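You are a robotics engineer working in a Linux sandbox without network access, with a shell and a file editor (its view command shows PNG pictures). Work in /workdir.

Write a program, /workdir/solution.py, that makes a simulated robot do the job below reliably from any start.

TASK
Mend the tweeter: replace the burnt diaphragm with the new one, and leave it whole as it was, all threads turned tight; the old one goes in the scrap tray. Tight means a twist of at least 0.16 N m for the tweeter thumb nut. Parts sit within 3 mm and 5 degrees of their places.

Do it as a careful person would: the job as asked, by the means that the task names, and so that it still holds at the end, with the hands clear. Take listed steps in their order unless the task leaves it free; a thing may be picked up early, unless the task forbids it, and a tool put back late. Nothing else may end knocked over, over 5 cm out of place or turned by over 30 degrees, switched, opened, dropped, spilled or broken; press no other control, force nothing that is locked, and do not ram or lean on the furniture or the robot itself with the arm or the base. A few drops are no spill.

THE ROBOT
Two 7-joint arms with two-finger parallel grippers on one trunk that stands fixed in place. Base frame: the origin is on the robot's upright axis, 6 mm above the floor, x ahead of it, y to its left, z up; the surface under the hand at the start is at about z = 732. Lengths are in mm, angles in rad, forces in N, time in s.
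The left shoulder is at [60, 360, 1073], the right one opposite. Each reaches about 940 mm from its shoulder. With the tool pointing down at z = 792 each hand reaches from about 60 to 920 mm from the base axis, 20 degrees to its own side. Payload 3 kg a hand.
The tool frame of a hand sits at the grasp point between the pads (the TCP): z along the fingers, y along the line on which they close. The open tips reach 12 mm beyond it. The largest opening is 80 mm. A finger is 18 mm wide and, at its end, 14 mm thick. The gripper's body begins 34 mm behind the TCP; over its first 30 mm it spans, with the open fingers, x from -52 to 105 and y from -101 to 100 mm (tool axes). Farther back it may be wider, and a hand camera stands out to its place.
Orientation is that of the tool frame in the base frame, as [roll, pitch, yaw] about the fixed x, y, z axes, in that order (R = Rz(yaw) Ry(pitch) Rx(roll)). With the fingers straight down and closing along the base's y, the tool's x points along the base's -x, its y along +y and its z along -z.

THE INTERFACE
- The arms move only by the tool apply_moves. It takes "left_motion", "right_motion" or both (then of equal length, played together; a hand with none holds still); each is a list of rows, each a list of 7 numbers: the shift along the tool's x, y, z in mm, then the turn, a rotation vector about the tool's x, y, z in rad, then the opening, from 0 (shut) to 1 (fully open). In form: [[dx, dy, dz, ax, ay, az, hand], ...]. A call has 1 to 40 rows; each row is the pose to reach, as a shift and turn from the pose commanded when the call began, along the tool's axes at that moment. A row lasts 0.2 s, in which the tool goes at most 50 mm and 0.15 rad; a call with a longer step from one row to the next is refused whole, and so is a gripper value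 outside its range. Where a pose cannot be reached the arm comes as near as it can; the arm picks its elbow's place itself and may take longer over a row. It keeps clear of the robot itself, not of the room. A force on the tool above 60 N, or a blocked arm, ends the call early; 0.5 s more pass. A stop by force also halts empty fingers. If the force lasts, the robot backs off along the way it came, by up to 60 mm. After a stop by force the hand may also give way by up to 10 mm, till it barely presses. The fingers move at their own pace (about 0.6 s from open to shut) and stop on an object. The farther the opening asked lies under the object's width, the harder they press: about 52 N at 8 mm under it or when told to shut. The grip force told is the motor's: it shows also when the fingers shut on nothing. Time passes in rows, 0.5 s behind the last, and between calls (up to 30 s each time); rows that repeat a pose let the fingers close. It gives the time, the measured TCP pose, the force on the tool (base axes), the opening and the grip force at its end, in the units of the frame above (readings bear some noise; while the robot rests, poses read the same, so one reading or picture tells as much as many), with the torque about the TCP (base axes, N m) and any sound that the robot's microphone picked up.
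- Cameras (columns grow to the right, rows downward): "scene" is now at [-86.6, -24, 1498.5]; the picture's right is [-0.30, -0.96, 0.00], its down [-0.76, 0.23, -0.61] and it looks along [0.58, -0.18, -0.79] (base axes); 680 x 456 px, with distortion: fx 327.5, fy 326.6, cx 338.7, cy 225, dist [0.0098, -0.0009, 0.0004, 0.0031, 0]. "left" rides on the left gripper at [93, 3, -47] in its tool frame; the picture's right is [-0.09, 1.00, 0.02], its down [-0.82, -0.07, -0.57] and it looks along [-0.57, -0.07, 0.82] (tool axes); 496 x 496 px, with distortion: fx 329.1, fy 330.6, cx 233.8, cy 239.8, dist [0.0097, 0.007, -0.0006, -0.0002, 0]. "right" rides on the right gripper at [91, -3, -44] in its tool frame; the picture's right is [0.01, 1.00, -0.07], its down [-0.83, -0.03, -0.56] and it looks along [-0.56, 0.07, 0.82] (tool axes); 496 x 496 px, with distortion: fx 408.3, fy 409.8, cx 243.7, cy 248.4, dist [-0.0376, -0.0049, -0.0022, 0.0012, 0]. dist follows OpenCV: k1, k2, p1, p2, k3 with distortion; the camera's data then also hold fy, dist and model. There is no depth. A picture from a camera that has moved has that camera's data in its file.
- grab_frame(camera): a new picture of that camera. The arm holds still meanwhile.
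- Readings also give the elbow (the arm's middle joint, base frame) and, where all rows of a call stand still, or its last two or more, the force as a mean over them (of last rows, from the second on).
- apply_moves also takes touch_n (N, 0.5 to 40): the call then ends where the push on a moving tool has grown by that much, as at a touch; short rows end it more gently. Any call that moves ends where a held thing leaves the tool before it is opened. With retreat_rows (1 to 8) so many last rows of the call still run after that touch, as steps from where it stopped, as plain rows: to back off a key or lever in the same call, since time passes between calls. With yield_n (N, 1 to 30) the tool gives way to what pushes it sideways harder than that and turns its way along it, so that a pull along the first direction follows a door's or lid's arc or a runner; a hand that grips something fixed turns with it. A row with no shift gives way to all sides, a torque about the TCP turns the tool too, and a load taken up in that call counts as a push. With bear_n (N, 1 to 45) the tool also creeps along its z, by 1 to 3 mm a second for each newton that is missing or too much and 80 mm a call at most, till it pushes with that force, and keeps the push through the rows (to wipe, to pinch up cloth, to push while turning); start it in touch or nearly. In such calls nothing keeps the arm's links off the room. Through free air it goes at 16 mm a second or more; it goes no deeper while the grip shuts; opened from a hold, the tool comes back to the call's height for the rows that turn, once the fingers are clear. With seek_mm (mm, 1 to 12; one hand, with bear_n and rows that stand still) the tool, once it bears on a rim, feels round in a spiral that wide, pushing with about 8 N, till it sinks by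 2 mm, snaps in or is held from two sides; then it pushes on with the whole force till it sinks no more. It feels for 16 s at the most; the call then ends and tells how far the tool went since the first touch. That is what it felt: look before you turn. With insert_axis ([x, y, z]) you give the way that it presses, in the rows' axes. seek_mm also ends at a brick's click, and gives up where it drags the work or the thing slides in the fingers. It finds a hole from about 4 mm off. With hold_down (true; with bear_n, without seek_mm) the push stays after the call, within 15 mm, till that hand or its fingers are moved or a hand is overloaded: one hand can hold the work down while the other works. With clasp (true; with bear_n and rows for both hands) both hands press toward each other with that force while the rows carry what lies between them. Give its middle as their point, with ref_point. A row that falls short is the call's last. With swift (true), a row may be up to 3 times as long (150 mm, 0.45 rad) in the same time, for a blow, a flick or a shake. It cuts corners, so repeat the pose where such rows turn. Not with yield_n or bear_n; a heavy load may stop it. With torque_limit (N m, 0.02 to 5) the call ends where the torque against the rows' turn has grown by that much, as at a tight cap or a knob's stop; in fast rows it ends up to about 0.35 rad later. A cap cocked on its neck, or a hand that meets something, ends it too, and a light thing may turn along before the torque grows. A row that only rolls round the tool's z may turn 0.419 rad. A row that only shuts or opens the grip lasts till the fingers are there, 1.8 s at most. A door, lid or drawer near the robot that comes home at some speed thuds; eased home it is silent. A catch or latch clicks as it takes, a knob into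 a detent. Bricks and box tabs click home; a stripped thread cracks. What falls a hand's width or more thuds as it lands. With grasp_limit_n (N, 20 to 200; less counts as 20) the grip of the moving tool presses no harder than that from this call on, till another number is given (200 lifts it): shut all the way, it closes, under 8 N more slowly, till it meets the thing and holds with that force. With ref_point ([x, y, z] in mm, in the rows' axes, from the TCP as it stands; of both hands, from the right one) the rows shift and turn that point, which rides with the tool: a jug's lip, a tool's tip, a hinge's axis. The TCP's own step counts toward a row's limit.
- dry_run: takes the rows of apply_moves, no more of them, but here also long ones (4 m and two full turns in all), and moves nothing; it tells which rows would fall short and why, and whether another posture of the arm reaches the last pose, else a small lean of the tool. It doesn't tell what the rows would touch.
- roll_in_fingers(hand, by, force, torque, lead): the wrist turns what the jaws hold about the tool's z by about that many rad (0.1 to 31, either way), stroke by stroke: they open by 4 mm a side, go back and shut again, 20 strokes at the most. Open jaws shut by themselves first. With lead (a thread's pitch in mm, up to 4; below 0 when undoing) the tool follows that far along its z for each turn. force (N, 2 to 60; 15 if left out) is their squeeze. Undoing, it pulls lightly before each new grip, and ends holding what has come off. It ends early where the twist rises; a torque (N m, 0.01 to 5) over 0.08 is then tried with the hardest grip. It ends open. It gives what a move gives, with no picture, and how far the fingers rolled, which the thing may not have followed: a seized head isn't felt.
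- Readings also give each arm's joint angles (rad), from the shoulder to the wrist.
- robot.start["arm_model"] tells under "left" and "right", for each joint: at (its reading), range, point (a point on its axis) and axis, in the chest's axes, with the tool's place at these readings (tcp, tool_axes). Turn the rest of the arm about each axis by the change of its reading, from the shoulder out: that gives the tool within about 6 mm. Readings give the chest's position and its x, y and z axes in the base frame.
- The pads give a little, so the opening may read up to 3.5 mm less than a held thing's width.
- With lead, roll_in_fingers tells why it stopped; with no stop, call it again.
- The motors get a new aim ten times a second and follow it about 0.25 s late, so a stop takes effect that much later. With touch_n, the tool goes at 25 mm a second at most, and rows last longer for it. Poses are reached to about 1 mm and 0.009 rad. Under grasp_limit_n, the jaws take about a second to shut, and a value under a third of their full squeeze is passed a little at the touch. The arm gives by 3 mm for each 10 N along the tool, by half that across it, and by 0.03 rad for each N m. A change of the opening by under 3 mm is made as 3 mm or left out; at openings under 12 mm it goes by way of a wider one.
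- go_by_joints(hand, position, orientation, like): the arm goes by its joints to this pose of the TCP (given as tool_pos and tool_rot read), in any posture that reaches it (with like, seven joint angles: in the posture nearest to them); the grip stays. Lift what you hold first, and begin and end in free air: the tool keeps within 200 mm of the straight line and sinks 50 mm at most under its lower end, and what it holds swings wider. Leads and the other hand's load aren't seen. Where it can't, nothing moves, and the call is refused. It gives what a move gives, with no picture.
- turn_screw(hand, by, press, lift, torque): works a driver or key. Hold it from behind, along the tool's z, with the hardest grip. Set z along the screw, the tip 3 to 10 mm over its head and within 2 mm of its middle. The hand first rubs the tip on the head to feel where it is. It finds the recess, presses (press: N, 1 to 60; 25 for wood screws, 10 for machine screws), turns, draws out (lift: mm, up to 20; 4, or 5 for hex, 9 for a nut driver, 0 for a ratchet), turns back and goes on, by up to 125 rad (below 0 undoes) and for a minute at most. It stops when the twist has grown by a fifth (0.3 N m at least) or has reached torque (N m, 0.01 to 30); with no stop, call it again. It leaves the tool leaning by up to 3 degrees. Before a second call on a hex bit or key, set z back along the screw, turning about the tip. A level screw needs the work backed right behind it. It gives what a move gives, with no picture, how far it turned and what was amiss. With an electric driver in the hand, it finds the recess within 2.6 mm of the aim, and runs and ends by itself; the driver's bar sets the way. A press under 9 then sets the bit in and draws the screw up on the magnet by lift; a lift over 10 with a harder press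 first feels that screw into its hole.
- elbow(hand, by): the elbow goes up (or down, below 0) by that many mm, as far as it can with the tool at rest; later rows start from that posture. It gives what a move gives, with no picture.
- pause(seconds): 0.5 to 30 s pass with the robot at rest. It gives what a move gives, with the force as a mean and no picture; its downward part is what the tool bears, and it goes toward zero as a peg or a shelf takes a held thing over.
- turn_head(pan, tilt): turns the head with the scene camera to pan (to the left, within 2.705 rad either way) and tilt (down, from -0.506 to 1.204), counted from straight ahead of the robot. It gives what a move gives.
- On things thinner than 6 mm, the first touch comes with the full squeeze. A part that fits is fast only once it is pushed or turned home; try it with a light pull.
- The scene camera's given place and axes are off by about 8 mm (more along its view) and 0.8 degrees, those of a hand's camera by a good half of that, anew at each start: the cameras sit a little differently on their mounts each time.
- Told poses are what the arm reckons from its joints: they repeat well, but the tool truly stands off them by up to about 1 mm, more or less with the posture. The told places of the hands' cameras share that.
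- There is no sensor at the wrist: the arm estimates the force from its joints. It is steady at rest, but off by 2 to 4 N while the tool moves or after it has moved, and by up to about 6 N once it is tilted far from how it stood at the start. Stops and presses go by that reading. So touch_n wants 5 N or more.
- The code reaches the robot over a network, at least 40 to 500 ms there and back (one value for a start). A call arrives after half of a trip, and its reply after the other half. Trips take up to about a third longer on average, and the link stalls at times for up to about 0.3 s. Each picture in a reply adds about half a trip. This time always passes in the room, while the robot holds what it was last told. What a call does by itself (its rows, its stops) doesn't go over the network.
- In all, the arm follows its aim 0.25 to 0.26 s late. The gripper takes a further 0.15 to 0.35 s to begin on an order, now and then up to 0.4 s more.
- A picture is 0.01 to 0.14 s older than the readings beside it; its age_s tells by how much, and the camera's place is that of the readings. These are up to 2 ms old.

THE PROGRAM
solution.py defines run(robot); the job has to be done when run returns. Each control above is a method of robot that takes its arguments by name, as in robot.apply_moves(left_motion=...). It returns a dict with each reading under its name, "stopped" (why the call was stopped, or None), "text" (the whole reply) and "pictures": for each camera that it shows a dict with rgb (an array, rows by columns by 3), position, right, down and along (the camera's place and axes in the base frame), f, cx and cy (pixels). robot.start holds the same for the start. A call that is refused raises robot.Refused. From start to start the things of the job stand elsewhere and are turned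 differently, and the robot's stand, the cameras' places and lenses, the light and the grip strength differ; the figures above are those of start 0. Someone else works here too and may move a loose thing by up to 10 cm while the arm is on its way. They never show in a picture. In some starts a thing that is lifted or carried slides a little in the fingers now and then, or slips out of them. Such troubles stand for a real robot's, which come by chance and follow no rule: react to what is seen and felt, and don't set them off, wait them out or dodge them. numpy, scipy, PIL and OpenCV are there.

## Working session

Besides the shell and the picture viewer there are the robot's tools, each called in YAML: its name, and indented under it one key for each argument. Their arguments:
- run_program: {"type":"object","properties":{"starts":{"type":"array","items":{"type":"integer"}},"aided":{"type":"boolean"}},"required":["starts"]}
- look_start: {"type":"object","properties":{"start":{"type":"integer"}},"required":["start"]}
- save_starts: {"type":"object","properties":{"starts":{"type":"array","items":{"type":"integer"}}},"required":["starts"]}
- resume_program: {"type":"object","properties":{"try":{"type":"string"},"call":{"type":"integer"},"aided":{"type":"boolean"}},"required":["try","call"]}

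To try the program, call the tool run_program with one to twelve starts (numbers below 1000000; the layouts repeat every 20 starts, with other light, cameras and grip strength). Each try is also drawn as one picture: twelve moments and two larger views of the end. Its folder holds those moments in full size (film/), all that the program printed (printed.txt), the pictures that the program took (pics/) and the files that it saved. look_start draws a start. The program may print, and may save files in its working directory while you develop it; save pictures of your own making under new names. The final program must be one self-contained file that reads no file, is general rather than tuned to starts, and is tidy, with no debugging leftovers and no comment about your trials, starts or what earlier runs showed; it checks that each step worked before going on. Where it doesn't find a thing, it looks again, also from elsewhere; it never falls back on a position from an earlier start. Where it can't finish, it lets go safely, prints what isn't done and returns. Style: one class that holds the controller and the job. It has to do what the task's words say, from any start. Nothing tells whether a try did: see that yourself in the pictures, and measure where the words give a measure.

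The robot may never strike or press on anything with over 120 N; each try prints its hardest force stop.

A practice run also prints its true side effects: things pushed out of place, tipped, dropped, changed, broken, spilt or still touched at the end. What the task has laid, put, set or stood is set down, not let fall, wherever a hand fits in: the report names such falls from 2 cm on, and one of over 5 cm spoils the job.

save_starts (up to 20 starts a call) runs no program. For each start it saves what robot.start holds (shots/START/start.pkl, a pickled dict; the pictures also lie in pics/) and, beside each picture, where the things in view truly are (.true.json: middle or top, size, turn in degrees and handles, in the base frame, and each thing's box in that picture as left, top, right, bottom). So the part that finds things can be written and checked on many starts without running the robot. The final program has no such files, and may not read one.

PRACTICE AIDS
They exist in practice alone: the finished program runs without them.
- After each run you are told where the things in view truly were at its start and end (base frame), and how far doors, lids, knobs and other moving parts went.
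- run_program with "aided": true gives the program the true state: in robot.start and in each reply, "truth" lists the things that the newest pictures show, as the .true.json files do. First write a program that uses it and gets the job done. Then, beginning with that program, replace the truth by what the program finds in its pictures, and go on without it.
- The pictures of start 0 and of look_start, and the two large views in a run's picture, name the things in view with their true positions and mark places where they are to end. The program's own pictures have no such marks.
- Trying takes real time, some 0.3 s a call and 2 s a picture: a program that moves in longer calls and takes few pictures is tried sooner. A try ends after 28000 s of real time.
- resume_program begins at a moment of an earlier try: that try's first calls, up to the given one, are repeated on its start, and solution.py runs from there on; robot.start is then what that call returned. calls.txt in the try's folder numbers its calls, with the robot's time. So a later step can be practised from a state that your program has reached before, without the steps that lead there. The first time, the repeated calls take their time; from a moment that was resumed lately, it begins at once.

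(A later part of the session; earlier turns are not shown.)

View /workdir/runs/042_start194/film.png

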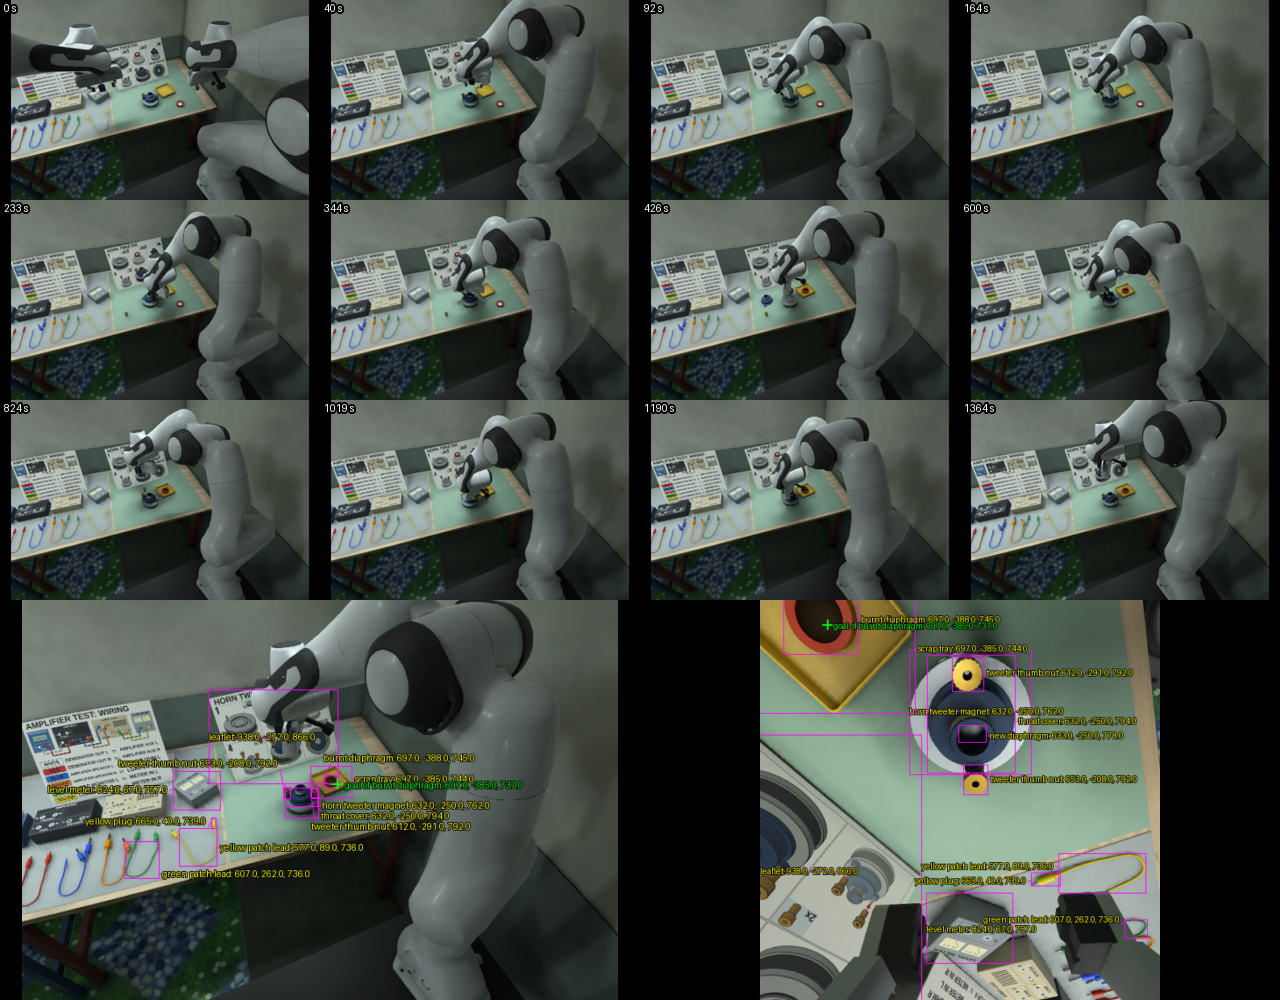

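```bash
cd /workdir && cmp solution.py dev/final_042.py && echo same; ls runs/042_start194 | head; cat dev/tw3.py; sed -n 1,12p runs/042_start194/calls.txt | cut -c1-400
```

```text
same
calls.txt
film
film.png
pics
printed.txt
solution.py
import re,glob,sys,numpy as np
free=[];tight=[];per=[]
for f in sorted(glob.glob('../runs/%s_*/log.txt'%sys.argv[1])):
    T=open(f).read()
    for nm in ('first','second'):
        parts=T.split('== screw_on [%s nut]'%nm)
        if len(parts)<2: continue
        t=parts[-1].split('== screw_on')[0].split('== finish')[0].split('\n')
        rel=None;cum=0;rec=[];hand=None;nuts=None;mag=None
        m=re.findall(r'(?:mag|cov)\[\S+ \S+ \S+ y(-?\d+)','== screw_on'.join(parts[:-1])); mag=int(m[-1]) if m else 0
        for l in t:
            m=re.search(r'#(\d+) t\d+ (\d+).*?\((\S+) (\S+) (\S+) y',l)
            if m: hand=np.array([float(m[3]),float(m[4])])
            if 'TRUE' in l:
                m=re.search(r'(?:mag|cov)\[\S+ \S+ \S+ y(-?\d+)',l)
                if m: mag=int(m[1])
                m=re.search(r'nut(\[.*\])',l)
                if m: nuts=[[int(x) for x in a] for a in re.findall(r'\[(-?\d+) (-?\d+) (\d+) y(-?\d+)',m[1].split('old')[0].split('new')[0].split('tray')[0])]
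                if nuts and hand is not None:
                    n=min(nuts,key=lambda a:np.hypot(*(hand-a[:2])))
                    if np.hypot(*(hand-n[:2]))<10:
                        r=n[3]-mag
                        if rel is not None: cum+=(r-rel+180)%360-180
                        rel=r
            m=re.search(r'twist_firmly \[\w+ nut -1 \d[ \d]*\] -> \{twist:(\S+) dragge:(\w+)',l)
            if m: rec.append((cum,float(m[1]),m[2][0],m[1]=='0'))
        if not rec: continue
        rem=[c-rec[-1][0] for c,*_ in rec]
        fr=[r[1] for r,x in zip(rec,rem) if x>50 and not r[3]]; free+=fr; per.append(fr)
        if '-v' in sys.argv: print(f[8:-8],nm[:3],' '.join('%d:%.2f%s'%(x,r[1],'T'*(r[2]=='T')) for r,x in zip(rec,rem)))
free=np.array(free); print(len(free),free.mean(),free.std(),np.sort(free)[-12:])
pairs=np.array([(a,b) for p in per for a,b in zip(p,p[1:])]); print(np.corrcoef(pairs.T)[0,1])
1 3.0 s apply_moves
2 3.1 s grab_frame
3 4.5 s go_by_joints
4 6.1 s apply_moves
5 7.3 s apply_moves
6 7.5 s grab_frame
7 8.4 s apply_moves
8 8.6 s grab_frame
9 10.1 s apply_moves
10 10.2 s grab_frame
11 12.0 s apply_moves
12 12.2 s grab_frame
```

```bash
cd /workdir && cat dev/mk.sh; ls dev; cat dev/x_res.py; cat dev/harness.py 2>/dev/null | head -150
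```

```text
#!/bin/sh
cd /workdir; cat src/[a-e]_*.py > solution.py; [ "$1" = final ] || cat dev/z_dev.py $1 >> solution.py; python -m py_compile solution.py; wc -l solution.py
aided1.py
base.py
cal.pkl
cal184.pkl
cams.py
cling_base.py
close.pkl
cmp.sh
ed.py
final_033.py
final_040.py
final_042.py
g1.py
geo.py
held.pkl
held2.pkl
lib.py
lint.py
mk.sh
mont.py
pl.py
res.py
seg.sh
show.py
sl.sh
slips.py
studs_a.pkl
studs_b.pkl
sum.py
t1.py
t10.py
t11.py
t12.py
t13.py
t14.py
t15.py
t16.py
t17.py
t18.py
t19.py
t2.py
t20.py
t21.py
t22.py
t3.py
t30.py
t31.py
t32.py
t33.py
t34.py
t35.py
t36.py
t37.py
t38.py
t39.py
t4.py
t40.py
t5.py
t6.py
t7.py
t8.py
t9.py
trayres.pkl
trays.pkl
tt.py
tw.py
tw2.py
tw3.py
walk.py
x1.py
x2.py
x3.py
x_e1.py
x_inj.py
x_res.py
z_dev.py
zs.py

import base64 as _b,zlib as _z
_ST=_pk.loads(_z.decompress(_b.b64decode(b'eJzt3X1sE2UcB/Bua7fBihje/QPEaEYNMuGPJUtmvJORXFhDxTFABYFbe90V2mvpXYeDIWRkGwuHLNmDBIxIBCJGEnn5QyFqpxgg4SWRt8xhlAgEkOxFBDSgzuvLVfdypYzx9Nrn9/2j3Z577nl+n1+v7e2vrTVubjttCGc1ssg5Xh8nuIRKxNCMMxzZ5PNzoojkMULA46suWGz3+rkCT8AtuVi/n61GcrZoZ92sHzUj2RSeozw7pGofFxrJdBahxvUNqAxZrFlyxkvIZrOVdisJP1gNEqooyY3sf4lC9co82ejmBBHxWbJ5sZ+zewVR8gfskrIYny3nCI7Irs3IaqhDJRkVKLJ2hjWnDvG5PffjzX13aywpKph144gB/RF0mHN+PD3CSBdeOvF185YJ9O8zuo5/eM0bfPrQuOUH3hWozWs2Ttp/6+Xg5B17Js2fW0sh5XTZFNJyiDfxeSW5+2+Pmnvy0q1o4aYKTrDz0UMHO4p3HZ3TQEcOZXlYCfEj+dGhqvmxas3Hrffqw1VXTPt/l2r66VLj9NlHDBAIBAKBQCAQCAQCgUAgEAgEAoFAIBAIBAKBQAaQDDXJLgR3Mvom2SXhST9wMjoQD57eHUhInpYteDh5OnVgYPJ0aMEjylO4A4MkT8EWDLY8dTrwuOS6b8Fjh+u2A/jkemtBEuQ66UAS5WrIlcdCrjwacuWY6MlW9hti4SAnT44DDnJ9BeQgBznIQZ52cHLlOOAg11dADnKQgzxt4eTKccBBrq+AHOQgB3nawsmV44CDXF8BOchBDvK0hYOcPDkOOMj1FZCDHOQgBzjIQQ5ykIMc5CDXK5xcOQ44yPUVkIMc5CAHedrByZXjgINcV8ECB7muQq4c3ufEyYmFgxzk5NAxwXVIxybXXwNATpwcM1xHdP3IsTdFL/IHtybF4Q+WY/Jjh2uRHmYuAfJ4J6SeXEMykHPSQj7wM1MH/gjyOOcTIddehAi59ko6lg/y/+AhV665JiFyzZUJkWusrmM5hi10Ie9bF7aNkk3HW4We5UnYUie3MsnZGNeumgVgr4FcuVoB9l11AA/XkJxdky436AKepJsK/AE4yEmR94WTK092RbhCrBwuduLkxMJBTp68Hzi58mSXhCfwkoOcZDjI0zvEwsmV9wcHeXoH4CAnRd4vnFx5sovCEmLl5F7s5L7mBP+FGg2x8FiIhUMgEAgEAoFAIBAI5PEHSahCzvawlQInIX4kP9pqqEP82AZUhizWDKvRaqxHfF5jyVrGc/CO469OqmVUU9fZJdupHqs01dLR8aA6L3pkbfiRLm/p8XssXVRF4Ps/t9atp+OX2UWFCzXyXg+nWeZ4pcxRjiXo8kcd1OfilDxDzZmgusBwaXf3GlRLR8cpdZ56vPjeUMuJhbEy+2z/cGWKHCcg2SRV+zgRycPnuDw+N2djPZzoY+0cakbPl6HVyCIbfV5R25MrZzqLUOP6yGgWb7bZbKXdSsIPVoOylSKuMl1An1xvpy7O+OXqlm8uxMR7f/r4h1uf1tLRcUqdpx5vXf4PPaZKW/wcX3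h+XlOCYpOP9UtiyMQXanFmK8WqJ8Vf9L/FB3teuNhhArdiosPF+ng/W+nRbH+8ehfl13y1c2kb1Xt99aeO+83UiZVtwd7nDaTegJwt8qyfU9tr4vNKcts33WXu72ynUL1SM78wMrjs5313hy3rjAwGAsob2+mSJM6RGq+LotB5hbLJ7q3i/AO6YnDWGZBNbm/okyX8GSP52eq4JbeNHWK4uOAqtepmx+nx5671vGh3rKOj45Q6r8dx2teiVcrIhl83Vi1qoBMpWR7idPlFaaIQiP81FLcddE2vvXrPG6dRSxd1sKN419E5CdY6VOTsXsHxaMU2rYpfbMvclkEpdpjX7Ujw025q/tLL/I7Pgodf9RYu6OqMXQizlm2Y+eSxdXR0nFLnqcdfnOy+/94rD7gQ3kms3oBsdHtFSbl0ldsSlygqH3tvIeWLn3M7kE15ZgVHXEPphqPnnj1/IVhf/qzUfqU9WF9Uum7NktepUyeV7Kmlp+YXd3Veaaf2FfzW8Ywyz+cpb31j+3Rq29ZQYl+HX0ojXjCPGPcm1Xrnqfl/d3dSzlBWyon1PKuS9SGGZsInOeXspV6XIIUgFoY6m2meeXhRIUO1Tvzu/d2XyxnqWOcHB6Y8MY+hDbnT8m+8fZ4JHhrTMDnTXMpQ1/eGhqqZ4N3XbtZN+KKMU24ZAiKPmODtkOfkKeUmY4VLaRcTPLNpoeXOt5vkHHF5gONWcoihDoVN2wIF/wKPjUXM')))
_at=TweeterRepair.attempt; _cnt=[0]
def _att(self,*a):
    _cnt[0]+=1
    if _cnt[0]>7: return _at(self,*a)
TweeterRepair.attempt=_att
def _clh(self):
    vars(self).update(_ST); h=self.held; self.held=None; self.note(self.robot.start); self.held=h; self.opening=0 if h else self.gap; self.robot.n=237
TweeterRepair.clear_left_hand=_clh
```

```bash
cd /workdir && cat dev/z_dev.py | cut -c1-260; cat dev/res.py; dev/mk.sh
```

```text
# ======== development harness
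import pickle as _pk, time as _time, traceback as _tb, functools as _ft
np.set_printoptions(precision=2, suppress=True, linewidth=250)
LIMIT=4200; _log=open('log.txt','w'); _t0=_time.time()
def L(*a): print(*a,file=_log,flush=True)
def P(m): return 'None' if m is None else '(%.1f %.1f %.1f y%.1f t%.1f)'%(*m[:3,3],np.degrees(heading(m)),np.degrees(tilt(m)))
_SH={'horn tweeter magnet':'mag','throat cover':'cov','tweeter thumb nut':'nut','new diaphragm':'new','burnt diaphragm':'old','scrap tray':'tray'}
class Spy:
    def __init__(s,r): s.r=r; s.start=r.start; s.Refused=r.Refused; s.n=0; s.truth={}; s.shown={}; s.last=r.start; s.job=None; s.tr(r.start)
    def tr(s,d):
        t=d.get('truth')
        if t is None: return
        if isinstance(t,dict): t=t['things']
        T={}
        for x in t: T.setdefault(x['name'],[]).append(x)
        s.truth.update(T); out=[]
        for k,l in T.items():
            if k in _SH:
                txt=_SH[k]+' '.join('[%d %d %d y%d t%d]'%(*(x.get('centre') or x['top'])[:2],x['foot_top_z'][0],x['yaw'],x.get('tilt',0)) for x in l)
                if s.shown.get(k)!=txt: s.shown[k]=txt; out.append(txt)
        if out: L('        TRUE',*out)
    def go_by_joints(s,**kw): return s.apply_moves(_f='go_by_joints',**kw)
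    def apply_moves(s,_f='apply_moves',**kw):
        if _time.time()-_t0>LIMIT: raise RuntimeError('dev time limit')
        s.n+=1; d=getattr(s.r,_f)(**kw); s.last=d
        if _f!='apply_moves': kw={'J':1}
        ex=[l for l in d['text'].split('\n') if not l.startswith(('time_s','left_','right_','chest','head pan','right joints','left joints'))]
        h=pose(*d['right_tool_pos'],*d['right_tool_rot'][::-1])@DOWN
        L('    #%d t%.0f'%(s.n,d['time_s']),len(kw.get('right_motion',[])),{k:v for k,v in kw.items() if 'motion' not in k} or '',P(h),'F',d['right_contact_force'],'Mz',d['right_moment'][2],'g',d['right_finger_gap'],d['right_gripper_force'],'ey%d j%.1f/%.1f'%(
        s.tr(d); return d
    def grab_frame(s,camera):
        s.n+=1; d=s.r.grab_frame(camera=camera); s.tr(d); L('    #%d pic'%s.n,camera)
        st={k:v for k,v in vars(s.job).items() if k!='robot'}
        _pk.dump({'pic':d['pictures'][camera],'truth':s.truth,'state':st,'read':{k:v for k,v in s.last.items() if k!='pictures'}},open('x_%03d.pkl'%s.n,'wb'))
        return d
    def __getattr__(s,k):
        def f(**kw): s.n+=1; L('    #%d'%s.n,k,kw); return getattr(s.r,k)(**kw)
        return f
def _show(r):
    if isinstance(r,np.ndarray): return P(r) if r.shape==(4,4) else str(r)
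    if isinstance(r,SimpleNamespace): return 'view' if hasattr(r,'logs') else _show(vars(r))
    if isinstance(r,dict): return '{'+' '.join(f'{k[:6]}:{_show(v)}' for k,v in r.items() if not(k=='magnet' and isinstance(v,np.ndarray)))+'}'
    if isinstance(r,(tuple,list)): return '['+' '.join(map(_show,r))+']'
    if isinstance(r,(float,np.floating)): return '%.3f'%r
    return 'fn' if callable(r) else str(r)
def _wrap(name,before=False,after=None):
    f=getattr(TweeterRepair,name,None)
    if f is None: return
    def g(self,*a,**k):
        if before: L('==',name,_show(a),'real %.0f'%(_time.time()-_t0))
        r=f(self,*a,**k)
        if not before: L('  >',name,_show([x for x in a if isinstance(x,(str,int,float,np.integer))]),'->',_show(r),after(self,*a) if after else '')
        return r
    setattr(TweeterRepair,name,g)
for _n in 'survey take_off scrap put_on screw_on finish take unscrew hunt set_down park reach'.split(): _wrap(_n,True)
for _n in 'see_loose feel_down twist_firmly sits_well studs_in_ears'.split(): _wrap(_n)
_wrap('inspect',after=lambda s,n,p:(p,P(s.loose.get(n))))
_st=TweeterRepair.see_tweeter
def _see(self,*a,**k):
    r=_st(self,*a,**k)
    L('  > tw',*([P(r.pose)]+['%s(%.1f %.1f %.1f)%.2f'%(n[:3],*r.parts[n][:3,3]-self.seat(n)[:3,3],r.shares[n]) if n!='magnet' else '%.2f'%r.shares[n] for n in r.parts if r.shares[n]>0] if r else ['NONE'])); return r
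TweeterRepair.see_tweeter=_see
_wrap('calibrate',after=lambda s,*a:(P(s.magnet),'%.4f %.1f'%(s.scale,s.bench),str(s.lens*[1,1,1,1e3,1e3,1e3,100])))
_wrap('watch_nut',after=lambda s,n:'RISE %.2f'%s.rise_of(n))
_wrap('see_held',after=lambda s,*a:_show(s.held)); _wrap('lift',after=lambda s,*a:_show(s.held))
_lk=likeness
def likeness(view, scene, scale, shifts=NO_SHIFT, others=()):
    m=_lk(view,scene,scale,shifts,others)
    if len(shifts)==29*16: L('  > LEAVE',scene[0][0],shifts[m.argmax()],'low %.2f high %.2f'%(m[shifts[:,2]<7].max(),m[shifts[:,2]>=7].max()))
    return m
_si=Setback.__init__
_sb=[]
def _sinit(self,*a):
    _sb.append(a)
    if len(_sb)>14 or sum("nowhere" in x[0] for x in _sb)>1: raise RuntimeError('dev: too many setbacks')
    L('!! SETBACK',*a); Exception.__init__(self,*a)
Setback.__init__=_sinit
def run(robot):
    spy=Spy(robot); job=spy.job=TweeterRepair(spy)
    try: job.run()
    except Exception: L(_tb.format_exc()); print(_tb.format_exc()[-200:])
    L('END real %.0f cpu %.0f'%(_time.time()-_t0,_time.process_time()))
# res.py RUN CALL NSTEPS [extra]: dev/x_res.py restores the state of the last picture up to CALL and skips NSTEPS steps
import sys,glob,pickle,base64,zlib
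r,c,k=sys.argv[1],int(sys.argv[2]),int(sys.argv[3])
fs=sorted(glob.glob('/workdir/runs/%s/x_*.pkl'%r)); f=[f for f in fs if int(f.split('x_')[-1][:-4])>c][0] if len(sys.argv)<6 else '/workdir/runs/%s/x_%03d.pkl'%(r,int(sys.argv[5]))
st=pickle.load(open(f,'rb'))['state']; print(f,list(st['fitted']),list(st['loose']),st['held'] and st['held'].name)
open('/workdir/dev/x_res.py','w').write('''
import base64 as _b,zlib as _z
_ST=_pk.loads(_z.decompress(_b.b64decode(%r)))
_at=TweeterRepair.attempt; _cnt=[0]
def _att(self,*a):
    _cnt[0]+=1
    if _cnt[0]>%d: return _at(self,*a)
TweeterRepair.attempt=_att
def _clh(self):
    vars(self).update(_ST); h=self.held; self.held=None; self.note(self.robot.start); self.held=h; self.opening=0 if h else self.gap; self.robot.n=%d
TweeterRepair.clear_left_hand=_clh
'''%(base64.b64encode(zlib.compress(pickle.dumps(st))),k,c)+(open(sys.argv[4]).read() if len(sys.argv)>4 and sys.argv[4]!='-' else ''))
1498 solution.py
```

run_program:
  starts: [194]
  aided: true

```text
start 194: the program ran to its end; ended at 1078 s after 584 calls; force stops 0; side effects: none; picture: runs/043_start194/film.png
truly, at the start (base frame, mm): horn tweeter magnet middle [632.0, -250.0, 762.0], turned -116.0 degrees; throat cover middle [632.0, -250.0, 794.0], turned -116.0 degrees; new diaphragm middle [539.0, -429.0, 741.0], turned -132.0 degrees; tweeter thumb nut middle [653.0, -208.0, 794.0], turned -17.0 degrees; tweeter thumb nut middle [612.0, -291.0, 793.0], turned 153.0 degrees; scrap top [697.0, -385.0, 737.0], turned -82.0 degrees; yellow patch lead middle [577.0, 89.0, 736.0]; yellow plug middle [665.0, 40.0, 739.0], turned -89.0 degrees; yellow plug middle [665.0, 158.0, 739.0], turned -67.0 degrees; green plug middle [679.0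, 214.0, 739.0], turned -85.0 degrees; level meter middle [824.0, 67.0, 757.0], turned -62.0 degrees; green patch lead middle [607.0, 262.0, 736.0]; green plug middle [709.0, 268.0, 739.0], turned -101.0 degrees; orange plug middle [684.0, 300.0, 740.0], turned -73.0 degrees; scrap tray middle [697.0, -385.0, 744.0], turned -82.0 degrees
truly, at the end (base frame, mm): horn tweeter magnet middle [641.0, -255.0, 762.0], turned -130.0 degrees; throat cover middle [641.0, -255.0, 794.0], turned -130.0 degrees; new diaphragm middle [641.0, -254.0, 778.0], turned -112.0 degrees; tweeter thumb nut middle [671.0, -219.0, 792.0], turned 51.0 degrees; tweeter thumb nut middle [612.0, -290.0, 792.0], turned 140.0 degrees; burnt diaphragm middle [697.0, -388.0, 745.0], turned -127.0 degrees; scrap top [697.0, -385.0, 737.0], turned -82.0 degrees; scrap tray middle [697.0, -385.0, 744.0], turned -82.0 degrees; leaflet middle [938.0, -272.0, 866.0], turned -86.0 degrees; yellow plug middle [665.0, 40.0, 739.0], turned -89.0 degrees; yellow patch lead middle [577.0, 89.0, 736.0]; level meter middle [824.0, 67.0, 757.0], turned -62.0 degrees; green patch lead middle [607.0, 262.0, 736.0]
The first nut is tight, at 0.31 N m.
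The second nut is tight, at 0.27 N m.
The tweeter is mended.
```

```bash
cd /workdir && cp dev/final_042.py solution.py; cd dev; python tw3.py 043 -v; awk '/== screw_on \[second/{f=1} f' ../runs/043_start194/log.txt | grep -v "pic right" | tail -110 | cut -c1-210
```

```text
043_start194 fir 237:0.04 147:0.02 57:-0.04 4:0.17T 0:0.16T 0:0.48T 0:0.44T
043_start194 sec 329:0.06 300:0.10 223:0.16 190:0.09 95:0.11 3:0.30 1:0.15T 0:0.34T 0:0.27T
8 0.0675 0.05760859310901456 [-0.04  0.02  0.04  0.06  0.09  0.1   0.11  0.16]
0.662808481611725
        TRUE nut[657 -203 776 y67 t0] [619 -288 776 y-110 t0]
  > tw (637.5 -245.5 768.7 y66.5 t0.0) 0.97 cov(-0.1 -0.0 0.0)0.89 fir(-0.0 -0.0 0.8)0.40 sec(0.0 0.0 0.8)0.99
  > watch_nut [second nut] -> 0.003 RISE 0.76
    #526 t994 3  (616.2 -288.7 807.7 y19.5 t0.4) F [1.6, 1.0, 0.8] Mz -0.18 g 30.7 0.0 ey-302 j0.3/-0.4  
        TRUE mag[637 -246 733 y-115 t0] cov[637 -246 770 y-114 t0] new[636 -246 770 y-97 t0] nut[656 -204 776 y66 t0] [618 -288 776 y-110 t0]
  > twist_firmly [second nut -1 6 50] -> {twist:0.110 dragge:False} 
    #527 t996 6 {'grasp_limit_n': 50} (618.7 -288.6 806.8 y112.2 t0.2) F [-0.4, 0.2, 1.7] Mz 0.06 g 21.6 40.1 ey-352 j-0.0/-1.7  
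        TRUE mag[637 -246 733 y-114 t0] new[637 -246 770 y-96 t0] nut[656 -203 776 y67 t0] [619 -288 776 y-111 t0]
    #528 t997 2  (619.0 -288.6 806.8 y112.2 t0.2) F [-4.5, -0.8, 14.5] Mz 0.08 g 21.6 40.1 ey-351 j-0.0/-1.7  
        TRUE mag[638 -245 733 y-114 t0] cov[638 -246 770 y-113 t0] new[637 -245 770 y-96 t0]
    #529 t998 2  (620.5 -288.5 806.7 y112.3 t0.4) F [-5.9, -1.2, 23.4] Mz 0.04 g 21.6 39.8 ey-347 j0.0/-1.8  
        TRUE mag[639 -245 733 y-113 t0] cov[639 -245 770 y-113 t0] new[638 -245 770 y-95 t0] nut[657 -202 776 y68 t0] [620 -288 776 y-111 t0]
    #530 t1000 5  (620.6 -288.4 806.6 y96.8 t0.3) F [-3.6, -2.0, 21.2] Mz 0.08 g 21.6 39.6 ey-340 j0.1/-1.5  
        TRUE cov[639 -245 770 y-112 t0] new[639 -245 770 y-95 t0] nut[657 -202 776 y68 t0] [621 -287 776 y-127 t0]
  > tw (638.9 -244.4 768.7 y66.6 t0.0) 1.00 cov(-0.1 0.1 0.0)0.96 sec(-0.0 -0.0 0.7)0.98
  > watch_nut [second nut] -> 0.003 RISE 0.69
    #532 t1002 5  (620.5 -288.4 806.5 y81.9 t0.4) F [-4.2, -0.7, 21.4] Mz -0.03 g 21.6 40.1 ey-332 j0.1/-1.3  
        TRUE nut[657 -202 776 y68 t0] [621 -287 776 y-142 t0]
  > tw (638.7 -244.6 768.7 y66.7 t0.0) 1.00 cov(-0.0 0.1 0.0)0.90 sec(-0.0 -0.0 0.8)0.99
  > watch_nut [second nut] -> 0.001 RISE 0.76
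    #534 t1005 5  (620.3 -288.4 806.4 y66.3 t0.5) F [-3.7, -0.5, 22.9] Mz 0.09 g 21.6 39.7 ey-325 j0.2/-1.1  
        TRUE nut[657 -202 776 y68 t0] [621 -287 776 y-157 t0]
  > tw (638.8 -244.7 768.7 y66.9 t0.0) 1.00 cov(-0.0 0.0 0.0)0.91 sec(-0.0 -0.0 0.8)0.99
  > watch_nut [second nut] -> 0.004 RISE 0.78
    #536 t1008 5  (620.3 -288.3 806.4 y51.2 t0.6) F [-4.5, -1.7, 22.8] Mz -0.03 g 21.6 40.3 ey-317 j0.2/-0.8  
        TRUE nut[657 -202 776 y68 t0] [622 -287 776 y-173 t0]
  > tw (639.0 -244.8 768.7 y66.9 t0.0) 0.95 cov(-0.0 0.0 0.0)0.95 sec(-0.0 0.0 0.9)0.98
  > watch_nut [second nut] -> 0.001 RISE 0.90
    #538 t1010 5  (620.5 -288.1 806.3 y36.2 t0.5) F [-4.0, -1.8, 22.8] Mz 0.11 g 21.6 40.4 ey-308 j0.3/-0.6  
        TRUE mag[640 -245 733 y-113 t0] cov[640 -245 770 y-112 t0] nut[658 -202 776 y68 t0] [622 -287 776 y172 t0]
  > tw (639.1 -244.5 768.7 y67.2 t0.0) 0.94 cov(0.0 0.0 0.0)0.93 sec(0.0 0.0 0.7)0.97
  > watch_nut [second nut] -> 0.005 RISE 0.75
    #540 t1012 5  (621.5 -286.8 806.4 y20.9 t0.7) F [-0.2, 0.9, 21.4] Mz 0.14 g 21.6 39.5 ey-300 j0.3/-0.4  
        TRUE mag[643 -244 733 y-116 t0] cov[642 -245 770 y-115 t0] new[642 -244 770 y-98 t0] nut[663 -203 776 y65 t0] [623 -286 776 y157 t0]
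  > tw (642.2 -244.0 768.7 y64.7 t0.0) 0.94 cov(-0.1 -0.0 0.0)0.97 fir(-0.0 -0.0 1.0)0.35 sec(0.0 0.0 0.5)0.98
  > watch_nut [second nut] -> -0.044 RISE 0.47
    #542 t1016 3  (619.7 -288.5 806.5 y20.4 t0.3) F [0.2, 0.9, 0.8] Mz -0.16 g 30.5 0.0 ey-302 j0.3/-0.4  
        TRUE mag[641 -246 733 y-116 t0] cov[640 -246 770 y-115 t0] new[640 -246 770 y-98 t0] nut[661 -204 776 y65 t0] [620 -287 776 y157 t0]
  > twist_firmly [second nut -1 6 50] -> {twist:0.300 dragge:False} 
    #543 t1018 6 {'grasp_limit_n': 53} (621.4 -286.6 806.8 y110.9 t0.1) F [-1.3, 0.3, 1.7] Mz -0.05 g 21.6 40.3 ey-346 j0.0/-1.7  
        TRUE mag[642 -245 733 y-115 t0] cov[642 -245 770 y-115 t0] new[641 -245 770 y-97 t0] nut[662 -203 776 y66 t0] [622 -287 776 y157 t0]
    #544 t1019 2  (621.5 -286.6 806.8 y110.9 t0.1) F [-4.0, 0.0, 10.4] Mz 0.02 g 21.6 39.9 ey-345 j0.0/-1.7  
    #545 t1020 2  (622.7 -286.1 806.5 y111.0 t0.4) F [-6.2, -1.2, 25.6] Mz 0.02 g 21.6 39.7 ey-346 j0.0/-1.7  
        TRUE mag[643 -245 733 y-115 t0] cov[643 -245 770 y-115 t0] new[643 -245 770 y-97 t0] nut[663 -203 776 y66 t0] [623 -287 776 y158 t0]
    #546 t1022 5  (624.2 -284.7 806.3 y95.9 t0.5) F [-0.1, 1.7, 21.0] Mz 0.12 g 21.6 40.7 ey-337 j0.1/-1.5  
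        TRUE mag[653 -248 733 y-128 t0] cov[653 -248 770 y-127 t0] new[652 -248 770 y-110 t0] nut[681 -211 776 y53 t0] [625 -285 776 y143 t0]
        TRUE nut[681 -212 776 y53 t0] [625 -285 776 y143 t0]
  > tw (652.4 -248.2 768.7 y51.8 t0.0) 0.98 cov(-0.1 0.1 0.0)0.92 fir(-0.0 0.0 1.0)0.50 sec(-0.0 0.0 0.4)1.00
  > watch_nut [second nut] -> -0.225 RISE 0.42
    #548 t1025 3  (621.3 -286.4 807.5 y95.6 t0.1) F [0.2, 0.0, -1.5] Mz -0.03 g 30.5 0.0 ey-338 j0.1/-1.5  
        TRUE mag[651 -250 733 y-128 t0] cov[651 -250 770 y-128 t0] new[651 -250 770 y-110 t0] nut[680 -214 776 y53 t0] [622 -286 776 y143 t0]
  > twist_firmly [second nut -1 2 53] -> {twist:0.150 dragge:True} 
    #549 t1027 3 {'grasp_limit_n': 56} (622.8 -285.2 806.0 y97.7 t0.4) F [-0.8, 1.1, -0.3] Mz -0.1 g 21.6 39.8 ey-340 j0.1/-1.5  
        TRUE mag[652 -250 733 y-128 t0] cov[652 -250 770 y-128 t0] nut[680 -213 776 y53 t0] [623 -286 776 y143 t0]
    #550 t1028 2  (623.0 -285.2 806.0 y97.7 t0.4) F [-4.9, 0.0, 10.2] Mz 0.04 g 21.6 39.5 ey-340 j0.1/-1.5  
        TRUE new[652 -250 770 y-110 t0] nut[681 -213 776 y53 t0] [624 -286 776 y143 t0]
    #551 t1029 2  (625.2 -284.9 805.9 y97.7 t0.5) F [-5.0, -1.4, 24.1] Mz -0.03 g 21.6 40.0 ey-340 j0.1/-1.5  
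        TRUE mag[654 -249 733 y-128 t0] cov[654 -250 770 y-127 t0] new[653 -249 770 y-110 t0] nut[682 -213 776 y53 t0] [626 -286 776 y143 t0]
    #552 t1030 5  (626.3 -284.1 804.5 y83.0 t0.6) F [-0.3, 2.2, 20.3] Mz 0.29 g 21.6 40.0 ey-331 j0.1/-1.3  
        TRUE mag[662 -255 733 y-140 t0] cov[662 -255 770 y-139 t0] new[662 -255 770 y-122 t0] nut[698 -225 776 y41 t0] [627 -285 776 y131 t0]
  > tw (661.8 -254.9 768.7 y39.6 t0.0) 0.93 cov(-0.1 0.1 0.0)0.96 fir(-0.0 0.0 1.0)0.30 sec(0.0 -0.0 0.4)0.93
  > watch_nut [second nut] -> -0.214 RISE 0.39
    #554 t1033 3  (623.6 -285.2 806.3 y82.3 t0.0) F [0.0, 1.5, -0.8] Mz -0.05 g 30.7 0.0 ey-332 j0.1/-1.3  
        TRUE mag[659 -257 733 y-141 t0] cov[659 -257 770 y-141 t0] new[658 -257 770 y-123 t0] nut[695 -228 776 y40 t0] [623 -286 776 y129 t0]
  > twist_firmly [second nut -1 2 56] -> {twist:0.340 dragge:True} 
== reach [cover] real 1457
    #555 t1035 5  (623.0 -285.3 894.4 y82.3 t0.0) F [-0.4, 1.4, -1.3] Mz 0.01 g 30.7 0.1 ey-338 j0.1/-1.3  
    #556 t1037 5  (656.0 -260.0 893.7 y46.5 t0.3) F [1.2, 0.9, -0.1] Mz -0.1 g 30.7 0.0 ey-316 j0.3/-0.7  
    #557 t1038 1  (661.8 -255.0 892.8 y39.5 t0.3) F [0.2, 0.9, 0.1] Mz -0.09 g 30.7 0.1 ey-312 j0.3/-0.6  
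  > tw (658.3 -257.2 768.7 y38.7 t0.0) 0.95 cov(-0.1 0.1 0.0)0.87 fir(0.0 0.0 0.9)0.96 sec(-0.0 0.0 0.4)0.99
    #559 t1040 1  (658.8 -257.0 893.7 y38.7 t0.2) F [1.5, 1.3, 1.6] Mz -0.18 g 50.6 0.1 ey-313 j0.3/-0.6  
    #560 t1041 3  (657.8 -257.7 844.2 y38.6 t0.1) F [-0.6, 0.3, 1.3] Mz 0.07 g 50.6 0.2 ey-307 j0.3/-0.6  
  > tw (658.4 -257.0 768.7 y38.7 t0.0) 0.98 cov(-0.1 0.1 0.0)0.90 fir(-0.0 0.0 0.6)0.95 sec(-0.0 0.0 0.3)0.79
    #562 t1045 13 {'touch_n': 8} (658.6 -257.1 809.6 y38.6 t0.1) F [0.3, 1.0, 0.8] Mz -0.06 g 50.6 0.1 ey-303 j0.3/-0.6  
    #563 t1047 2 {'grasp_limit_n': 45} (658.4 -257.2 809.7 y38.7 t0.0) F [-0.8, 1.4, 2.2] Mz 0.05 g 36.0 40.2 ey-303 j0.3/-0.6  
        TRUE nut[695 -228 776 y40 t0] [623 -286 776 y130 t0]
    #564 t1051 19  (632.3 -248.9 809.4 y63.4 t0.1) F [4.0, 2.2, -0.4] Mz -0.13 g 36.0 39.8 ey-315 j0.2/-0.9  
        TRUE mag[633 -249 733 y-117 t0] cov[632 -249 770 y-117 t0] new[632 -249 770 y-99 t0] nut[654 -207 776 y64 t0] [612 -290 776 y154 t0]
    #565 t1052 2  (632.2 -248.9 809.4 y63.4 t0.1) F [1.5, 1.2, -0.2] Mz -0.06 g 45.1 0.1 ey-315 j0.2/-0.9  
        TRUE nut[653 -207 776 y64 t0] [612 -290 776 y154 t0]
== reach [second nut 8 0.800] real 1485
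    #566 t1054 5  (631.7 -248.9 892.6 y63.4 t0.1) F [1.4, 1.8, -0.9] Mz -0.15 g 45.1 0.1 ey-325 j0.2/-0.9  
    #567 t1056 5  (614.9 -284.0 894.6 y102.1 t0.2) F [0.2, 1.3, -0.4] Mz -0.05 g 45.1 0.1 ey-344 j0.0/-1.6  
    #568 t1056 1  (612.3 -291.8 894.4 y109.6 t0.2) F [-0.1, 1.6, -0.4] Mz 0.11 g 45.1 0.0 ey-348 j0.0/-1.8  
  > tw (632.1 -249.3 768.7 y62.9 t0.0) 0.98 cov(-0.0 0.2 0.0)0.95 fir(0.0 0.0 1.0)0.97 sec(-0.0 0.0 0.4)0.97
    #570 t1058 1  (610.6 -290.1 894.3 y109.0 t0.3) F [0.4, 1.3, -0.7] Mz 0.02 g 30.0 0.1 ey-348 j0.0/-1.7  
    #571 t1060 3  (610.5 -289.9 841.7 y108.5 t0.1) F [0.6, 1.7, -0.1] Mz -0.19 g 30.0 0.2 ey-346 j0.0/-1.7  
  > tw (632.0 -249.1 768.7 y62.9 t0.0) 0.96 cov(0.1 0.1 0.0)0.92 fir(0.0 -0.0 1.1)1.00 sec(-0.0 0.0 0.6)0.95
    #573 t1064 13 {'touch_n': 8} (611.1 -291.2 805.9 y109.0 t0.1) F [0.4, 0.2, -0.2] Mz 0.11 g 30.0 0.0 ey-341 j0.1/-1.7  
    #574 t1066 3 {'grasp_limit_n': 59} (611.1 -291.0 807.3 y108.5 t0.1) F [1.9, 0.6, -0.8] Mz 0.09 g 21.6 40.0 ey-341 j0.1/-1.7  
        TRUE mag[632 -249 733 y-117 t0] nut[653 -208 776 y64 t0] [611 -290 776 y154 t0]
    #575 t1067 2  (611.3 -291.0 807.3 y108.6 t0.1) F [-4.6, -0.7, 12.3] Mz 0.14 g 21.6 40.4 ey-342 j0.1/-1.7  
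        TRUE nut[654 -208 776 y64 t0] [611 -290 776 y154 t0]
    #576 t1068 2  (613.0 -290.9 807.0 y108.7 t0.4) F [-6.7, -1.2, 23.4] Mz 0.14 g 21.6 40.0 ey-342 j0.1/-1.7  
        TRUE mag[634 -249 733 y-117 t0] cov[634 -249 770 y-116 t0] new[634 -249 770 y-99 t0] nut[655 -207 776 y64 t0] [613 -290 776 y154 t0]
    #577 t1069 5  (614.9 -289.6 806.3 y93.8 t0.3) F [1.6, 2.6, 19.9] Mz 0.18 g 21.6 40.0 ey-334 j0.1/-1.5  
        TRUE mag[644 -253 733 y-129 t0] cov[644 -253 770 y-129 t0] new[644 -252 770 y-111 t0] nut[674 -217 776 y52 t0] [615 -289 776 y141 t0]
  > tw (643.9 -252.2 768.7 y50.1 t0.0) 0.98 cov(-0.1 0.1 0.0)0.91 fir(-0.0 0.0 1.1)0.25 sec(0.0 -0.0 0.3)0.98
  > watch_nut [second nut] -> -0.223 RISE 0.31
    #579 t1072 3  (611.1 -291.3 806.8 y93.2 t0.3) F [-0.1, 0.2, -1.2] Mz -0.09 g 30.5 0.1 ey-334 j0.1/-1.5  
        TRUE mag[641 -255 733 y-130 t0] cov[641 -255 770 y-130 t0] new[641 -254 770 y-112 t0] nut[671 -219 776 y51 t0] [612 -290 776 y140 t0]
  > twist_firmly [second nut -1 2 59] -> {twist:0.270 dragge:True} 
== finish [] real 1510
    #580 t1073 5  (611.3 -290.5 893.7 y93.2 t0.3) F [-0.3, 1.0, -1.1] Mz -0.19 g 30.5 0.0 ey-340 j0.1/-1.5  
    #581 t1075 5  (638.7 -259.5 894.3 y57.2 t0.2) F [-2.1, -0.5, 0.1] Mz -0.14 g 30.5 0.1 ey-323 j0.2/-0.8  
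    #582 t1076 1  (644.5 -253.1 894.0 y50.2 t0.2) F [-1.0, -0.5, -1.0] Mz -0.2 g 30.5 0.1 ey-319 j0.2/-0.7  
  > tw (640.7 -255.0 768.7 y50.0 t0.0) 0.94 cov(-0.1 0.1 0.0)0.89 fir(0.0 0.0 0.7)0.98 sec(-0.0 0.0 0.3)0.94
  > sits_well [cover] -> True 
    #584 t1078 4  (643.3 -252.9 974.5 y50.4 t0.3) F [0.3, 0.3, -1.5] Mz -0.13 g 30.5 0.0 ey-327 j0.2/-0.7  
END real 1514 cpu 99
```

```bash
cd /workdir/dev && cat pl.py; python pl.py 042_start194 400 780 | cut -c1-150
```

```text
import sys,glob,json,os,numpy as np
def piclist(run):
    d=glob.glob('/workdir/runs/%s'%run)[0]
    calls=[l.split() for l in open(d+'/calls.txt') if 'grab_frame' in l]
    pics=sorted([f for f in glob.glob(d+'/pics/*.png') if not os.path.basename(f).startswith('000')],key=lambda f:int(os.path.basename(f).split('_')[0]))
    assert len(calls)==len(pics),(len(calls),len(pics))
    return [(int(c[0]),float(c[1]),p,json.load(open(p[:-4]+'.json'))) for c,p in zip(calls,pics)]
if __name__=='__main__':
    for c,t,p,j in piclist(sys.argv[1]):
        if int(sys.argv[2])<=c<=int(sys.argv[3]): print(c,t,os.path.basename(p),np.round(j['position']),np.round(j['along'],2))
406 761.0 449_right.png [ 680. -292.  942.] [-0.14  0.54 -0.83]
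409 764.2 452_right.png [ 680. -293.  890.] [-0.14  0.54 -0.83]
415 773.3 458_right.png [ 662. -297.  854.] [ 0.01  0.56 -0.83]
421 782.0 465_right.png [ 649. -296.  854.] [ 0.11  0.55 -0.83]
426 788.5 470_right.png [ 560. -298.  942.] [ 0.44  0.34 -0.83]
429 791.6 473_right.png [ 557. -300.  891.] [ 0.44  0.35 -0.83]
437 805.7 481_right.png [ 680. -291.  942.] [-0.14  0.54 -0.83]
440 808.7 484_right.png [ 681. -292.  890.] [-0.14  0.54 -0.83]
446 817.8 490_right.png [ 662. -295.  854.] [ 0.01  0.56 -0.83]
451 824.6 496_right.png [ 827. -303.  942.] [-0.4   0.38 -0.83]
454 828.0 499_right.png [ 827. -304.  847.] [-0.4   0.39 -0.83]
457 833.0 502_right.png [ 828. -304.  810.] [-0.41  0.39 -0.83]
462 839.6 507_right.png [ 616. -369.  918.] [-0.05  0.55 -0.83]
465 842.1 510_right.png [ 612. -369.  882.] [-0.05  0.57 -0.82]
470 852.9 515_right.png [ 613. -369.  864.] [-0.05  0.56 -0.83]
473 865.7 518_right.png [ 512. -294.  863.] [ 0.56  0.04 -0.83]
476 878.6 522_right.png [ 512. -294.  860.] [ 0.56  0.03 -0.83]
479 890.9 525_right.png [ 510. -294.  860.] [ 0.56  0.03 -0.83]
482 904.6 528_right.png [ 511. -294.  859.] [ 0.56  0.04 -0.83]
485 918.2 532_right.png [ 511. -293.  858.] [ 0.56  0.03 -0.83]
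488 931.0 535_right.png [ 511. -293.  858.] [ 0.56  0.03 -0.83]
491 944.0 538_right.png [ 511. -292.  856.] [ 0.56  0.03 -0.83]
494 956.3 541_right.png [ 511. -292.  856.] [ 0.56  0.03 -0.83]
497 962.0 544_right.png [ 510. -293.  856.] [ 0.56  0.03 -0.83]
503 970.9 551_right.png [ 589. -370.  854.] [ 0.1   0.55 -0.83]
505 973.3 553_right.png [ 566. -364.  854.] [ 0.25  0.51 -0.83]
507 975.8 555_right.png [ 546. -353.  854.] [ 0.37  0.43 -0.82]
509 978.3 557_right.png [ 529. -336.  854.] [ 0.47  0.31 -0.82]
511 980.7 559_right.png [ 518. -316.  854.] [ 0.54  0.18 -0.82]
513 983.2 561_right.png [ 512. -293.  853.] [ 0.57  0.03 -0.82]
519 992.6 567_right.png [ 591. -369.  854.] [ 0.1   0.55 -0.83]
521 995.1 569_right.png [ 568. -364.  854.] [ 0.25  0.51 -0.82]
523 997.5 571_right.png [ 548. -352.  854.] [ 0.37  0.43 -0.82]
525 1000.0 573_right.png [ 532. -336.  854.] [ 0.47  0.32 -0.82]
531 1009.0 579_right.png [ 594. -370.  854.] [ 0.1   0.55 -0.83]
533 1011.4 581_right.png [ 571. -364.  854.] [ 0.24  0.51 -0.83]
535 1013.8 583_right.png [ 551. -353.  854.] [ 0.37  0.43 -0.82]
537 1016.3 585_right.png [ 533. -336.  853.] [ 0.47  0.32 -0.82]
539 1018.8 588_right.png [ 521. -316.  853.] [ 0.54  0.19 -0.82]
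541 1021.2 590_right.png [ 515. -294.  854.] [ 0.56  0.04 -0.82]
547 1030.6 596_right.png [ 598. -369.  854.] [ 0.09  0.56 -0.83]
549 1033.0 598_right.png [ 574. -364.  854.] [ 0.23  0.52 -0.83]
551 1035.5 600_right.png [ 554. -353.  853.] [ 0.36  0.44 -0.83]
553 1037.9 602_right.png [ 537. -337.  853.] [ 0.46  0.33 -0.82]
555 1040.4 604_right.png [ 524. -317.  853.] [ 0.53  0.2  -0.82]
557 1042.9 606_right.png [ 517. -295.  853.] [ 0.57  0.05 -0.82]
563 1051.7 612_right.png [ 600. -368.  854.] [ 0.08  0.56 -0.83]
565 1054.1 614_right.png [ 577. -363.  853.] [ 0.23  0.52 -0.83]
567 1056.6 616_right.png [ 557. -353.  853.] [ 0.35  0.45 -0.82]
569 1059.0 618_right.png [ 541. -336.  853.] [ 0.45  0.34 -0.82]
575 1068.0 624_right.png [ 598. -364.  853.] [ 0.13  0.55 -0.83]
580 1075.3 630_right.png [ 578. -301.  942.] [ 0.46  0.31 -0.83]
583 1078.5 633_right.png [ 575. -303.  891.] [ 0.47  0.3  -0.83]
591 1092.2 641_right.png [ 640. -374.  942.] [-0.14  0.54 -0.83]
594 1095.3 644_right.png [ 638. -373.  889.] [-0.13  0.54 -0.83]
600 1104.3 650_right.png [ 619. -376.  852.] [ 0.01  0.56 -0.83]
605 1111.3 655_right.png [ 586. -318.  941.] [ 0.4   0.39 -0.83]
608 1114.5 658_right.png [ 583. -319.  892.] [ 0.4   0.38 -0.83]
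616 1128.2 666_right.png [ 640. -374.  941.] [-0.14  0.54 -0.83]
619 1131.4 670_right.png [ 639. -374.  888.] [-0.13  0.54 -0.83]
625 1140.3 676_right.png [ 620. -378.  854.] [ 0.01  0.56 -0.83]
630 1146.9 681_right.png [ 588. -319.  942.] [ 0.4   0.39 -0.83]
633 1150.2 684_right.png [ 583. -321.  891.] [ 0.4   0.38 -0.83]
641 1164.2 692_right.png [ 640. -374.  942.] [-0.14  0.54 -0.83]
644 1167.4 695_right.png [ 639. -373.  888.] [-0.14  0.54 -0.83]
650 1176.5 701_right.png [ 620. -378.  853.] [ 0.01  0.56 -0.83]
655 1183.6 706_right.png [ 586. -318.  941.] [ 0.4   0.38 -0.83]
658 1186.9 709_right.png [ 583. -321.  891.] [ 0.4   0.39 -0.83]
666 1200.3 718_right.png [ 640. -374.  942.] [-0.15  0.54 -0.83]
669 1203.4 721_right.png [ 638. -374.  888.] [-0.14  0.54 -0.83]
675 1212.4 727_right.png [ 619. -376.  853.] [ 0.01  0.55 -0.83]
681 1220.5 733_right.png [ 600. -373.  854.] [ 0.14  0.54 -0.83]
686 1227.2 738_right.png [ 582. -311.  942.] [ 0.48  0.28 -0.83]
689 1230.5 741_right.png [ 578. -312.  891.] [ 0.49  0.28 -0.83]
697 1245.5 749_right.png [ 640. -374.  941.] [-0.14  0.54 -0.83]
700 1248.7 752_right.png [ 638. -374.  888.] [-0.14  0.54 -0.83]
706 1257.9 759_right.png [ 619. -377.  854.] [ 0.01  0.56 -0.83]
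711 1264.9 764_right.png [ 586. -319.  941.] [ 0.39  0.39 -0.83]
714 1268.2 767_right.png [ 583. -321.  891.] [ 0.4   0.39 -0.83]
722 1281.8 775_right.png [ 639. -374.  942.] [-0.14  0.54 -0.83]
725 1284.9 778_right.png [ 638. -374.  889.] [-0.14  0.54 -0.83]
731 1294.1 784_right.png [ 620. -378.  853.] [ 0.01  0.56 -0.83]
737 1302.3 790_right.png [ 602. -373.  853.] [ 0.15  0.54 -0.83]
742 1309.2 795_right.png [ 583. -311.  942.] [ 0.47  0.29 -0.83]
745 1312.5 798_right.png [ 580. -315.  891.] [ 0.47  0.3  -0.83]
753 1327.0 807_right.png [ 639. -374.  942.] [-0.14  0.54 -0.83]
756 1330.3 810_right.png [ 637. -373.  889.] [-0.13  0.54 -0.83]
762 1339.5 816_right.png [ 620. -376.  854.] [ 0.01  0.56 -0.83]
767 1346.4 821_right.png [ 586. -318.  941.] [ 0.4   0.39 -0.83]
770 1349.8 824_right.png [ 583. -321.  892.] [ 0.39  0.39 -0.83]
777 1361.5 831_right.png [ 592. -327.  941.] [ 0.29  0.48 -0.83]
```

```bash
cd /workdir && dev/mk.sh final && cmp solution.py dev/final_042.py && cmp solution.py runs/042_start190/solution.py && echo identical; grep -h "is tight" runs/0{33,39,40,42}_*/printed.txt | sed 's/.*at //; s/ N m.//' | sort -n | tr '\n' ' '
```

```text
1414 solution.py
identical
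0.19 0.21 0.23 0.25 0.26 0.27 0.27 0.28 0.28 0.28 0.28 0.28 0.29 0.29 0.30 0.30 0.30 0.30 0.31 0.31 0.32 0.32 0.33 0.33 0.33 0.33 0.33 0.34 0.34 0.34 0.34 0.34 0.34 0.34 0.34 0.35 0.35 0.35 0.35 0.35 0.35 0.35 0.35 0.35 0.36 0.36 0.36 0.36 0.36 0.36 0.36 0.36 0.37 0.37 0.37 0.37 0.37 0.38 0.38 0.38 0.38 0.39 0.39 0.39 0.40 0.40 0.40 0.40 0.40 0.40 0.40 0.41 0.42 0.42 0.42 0.43 0.44 0.44 0.46 0.46 0.47 0.47 0.47 0.48 0.48 0.48 0.50 0.51 
```

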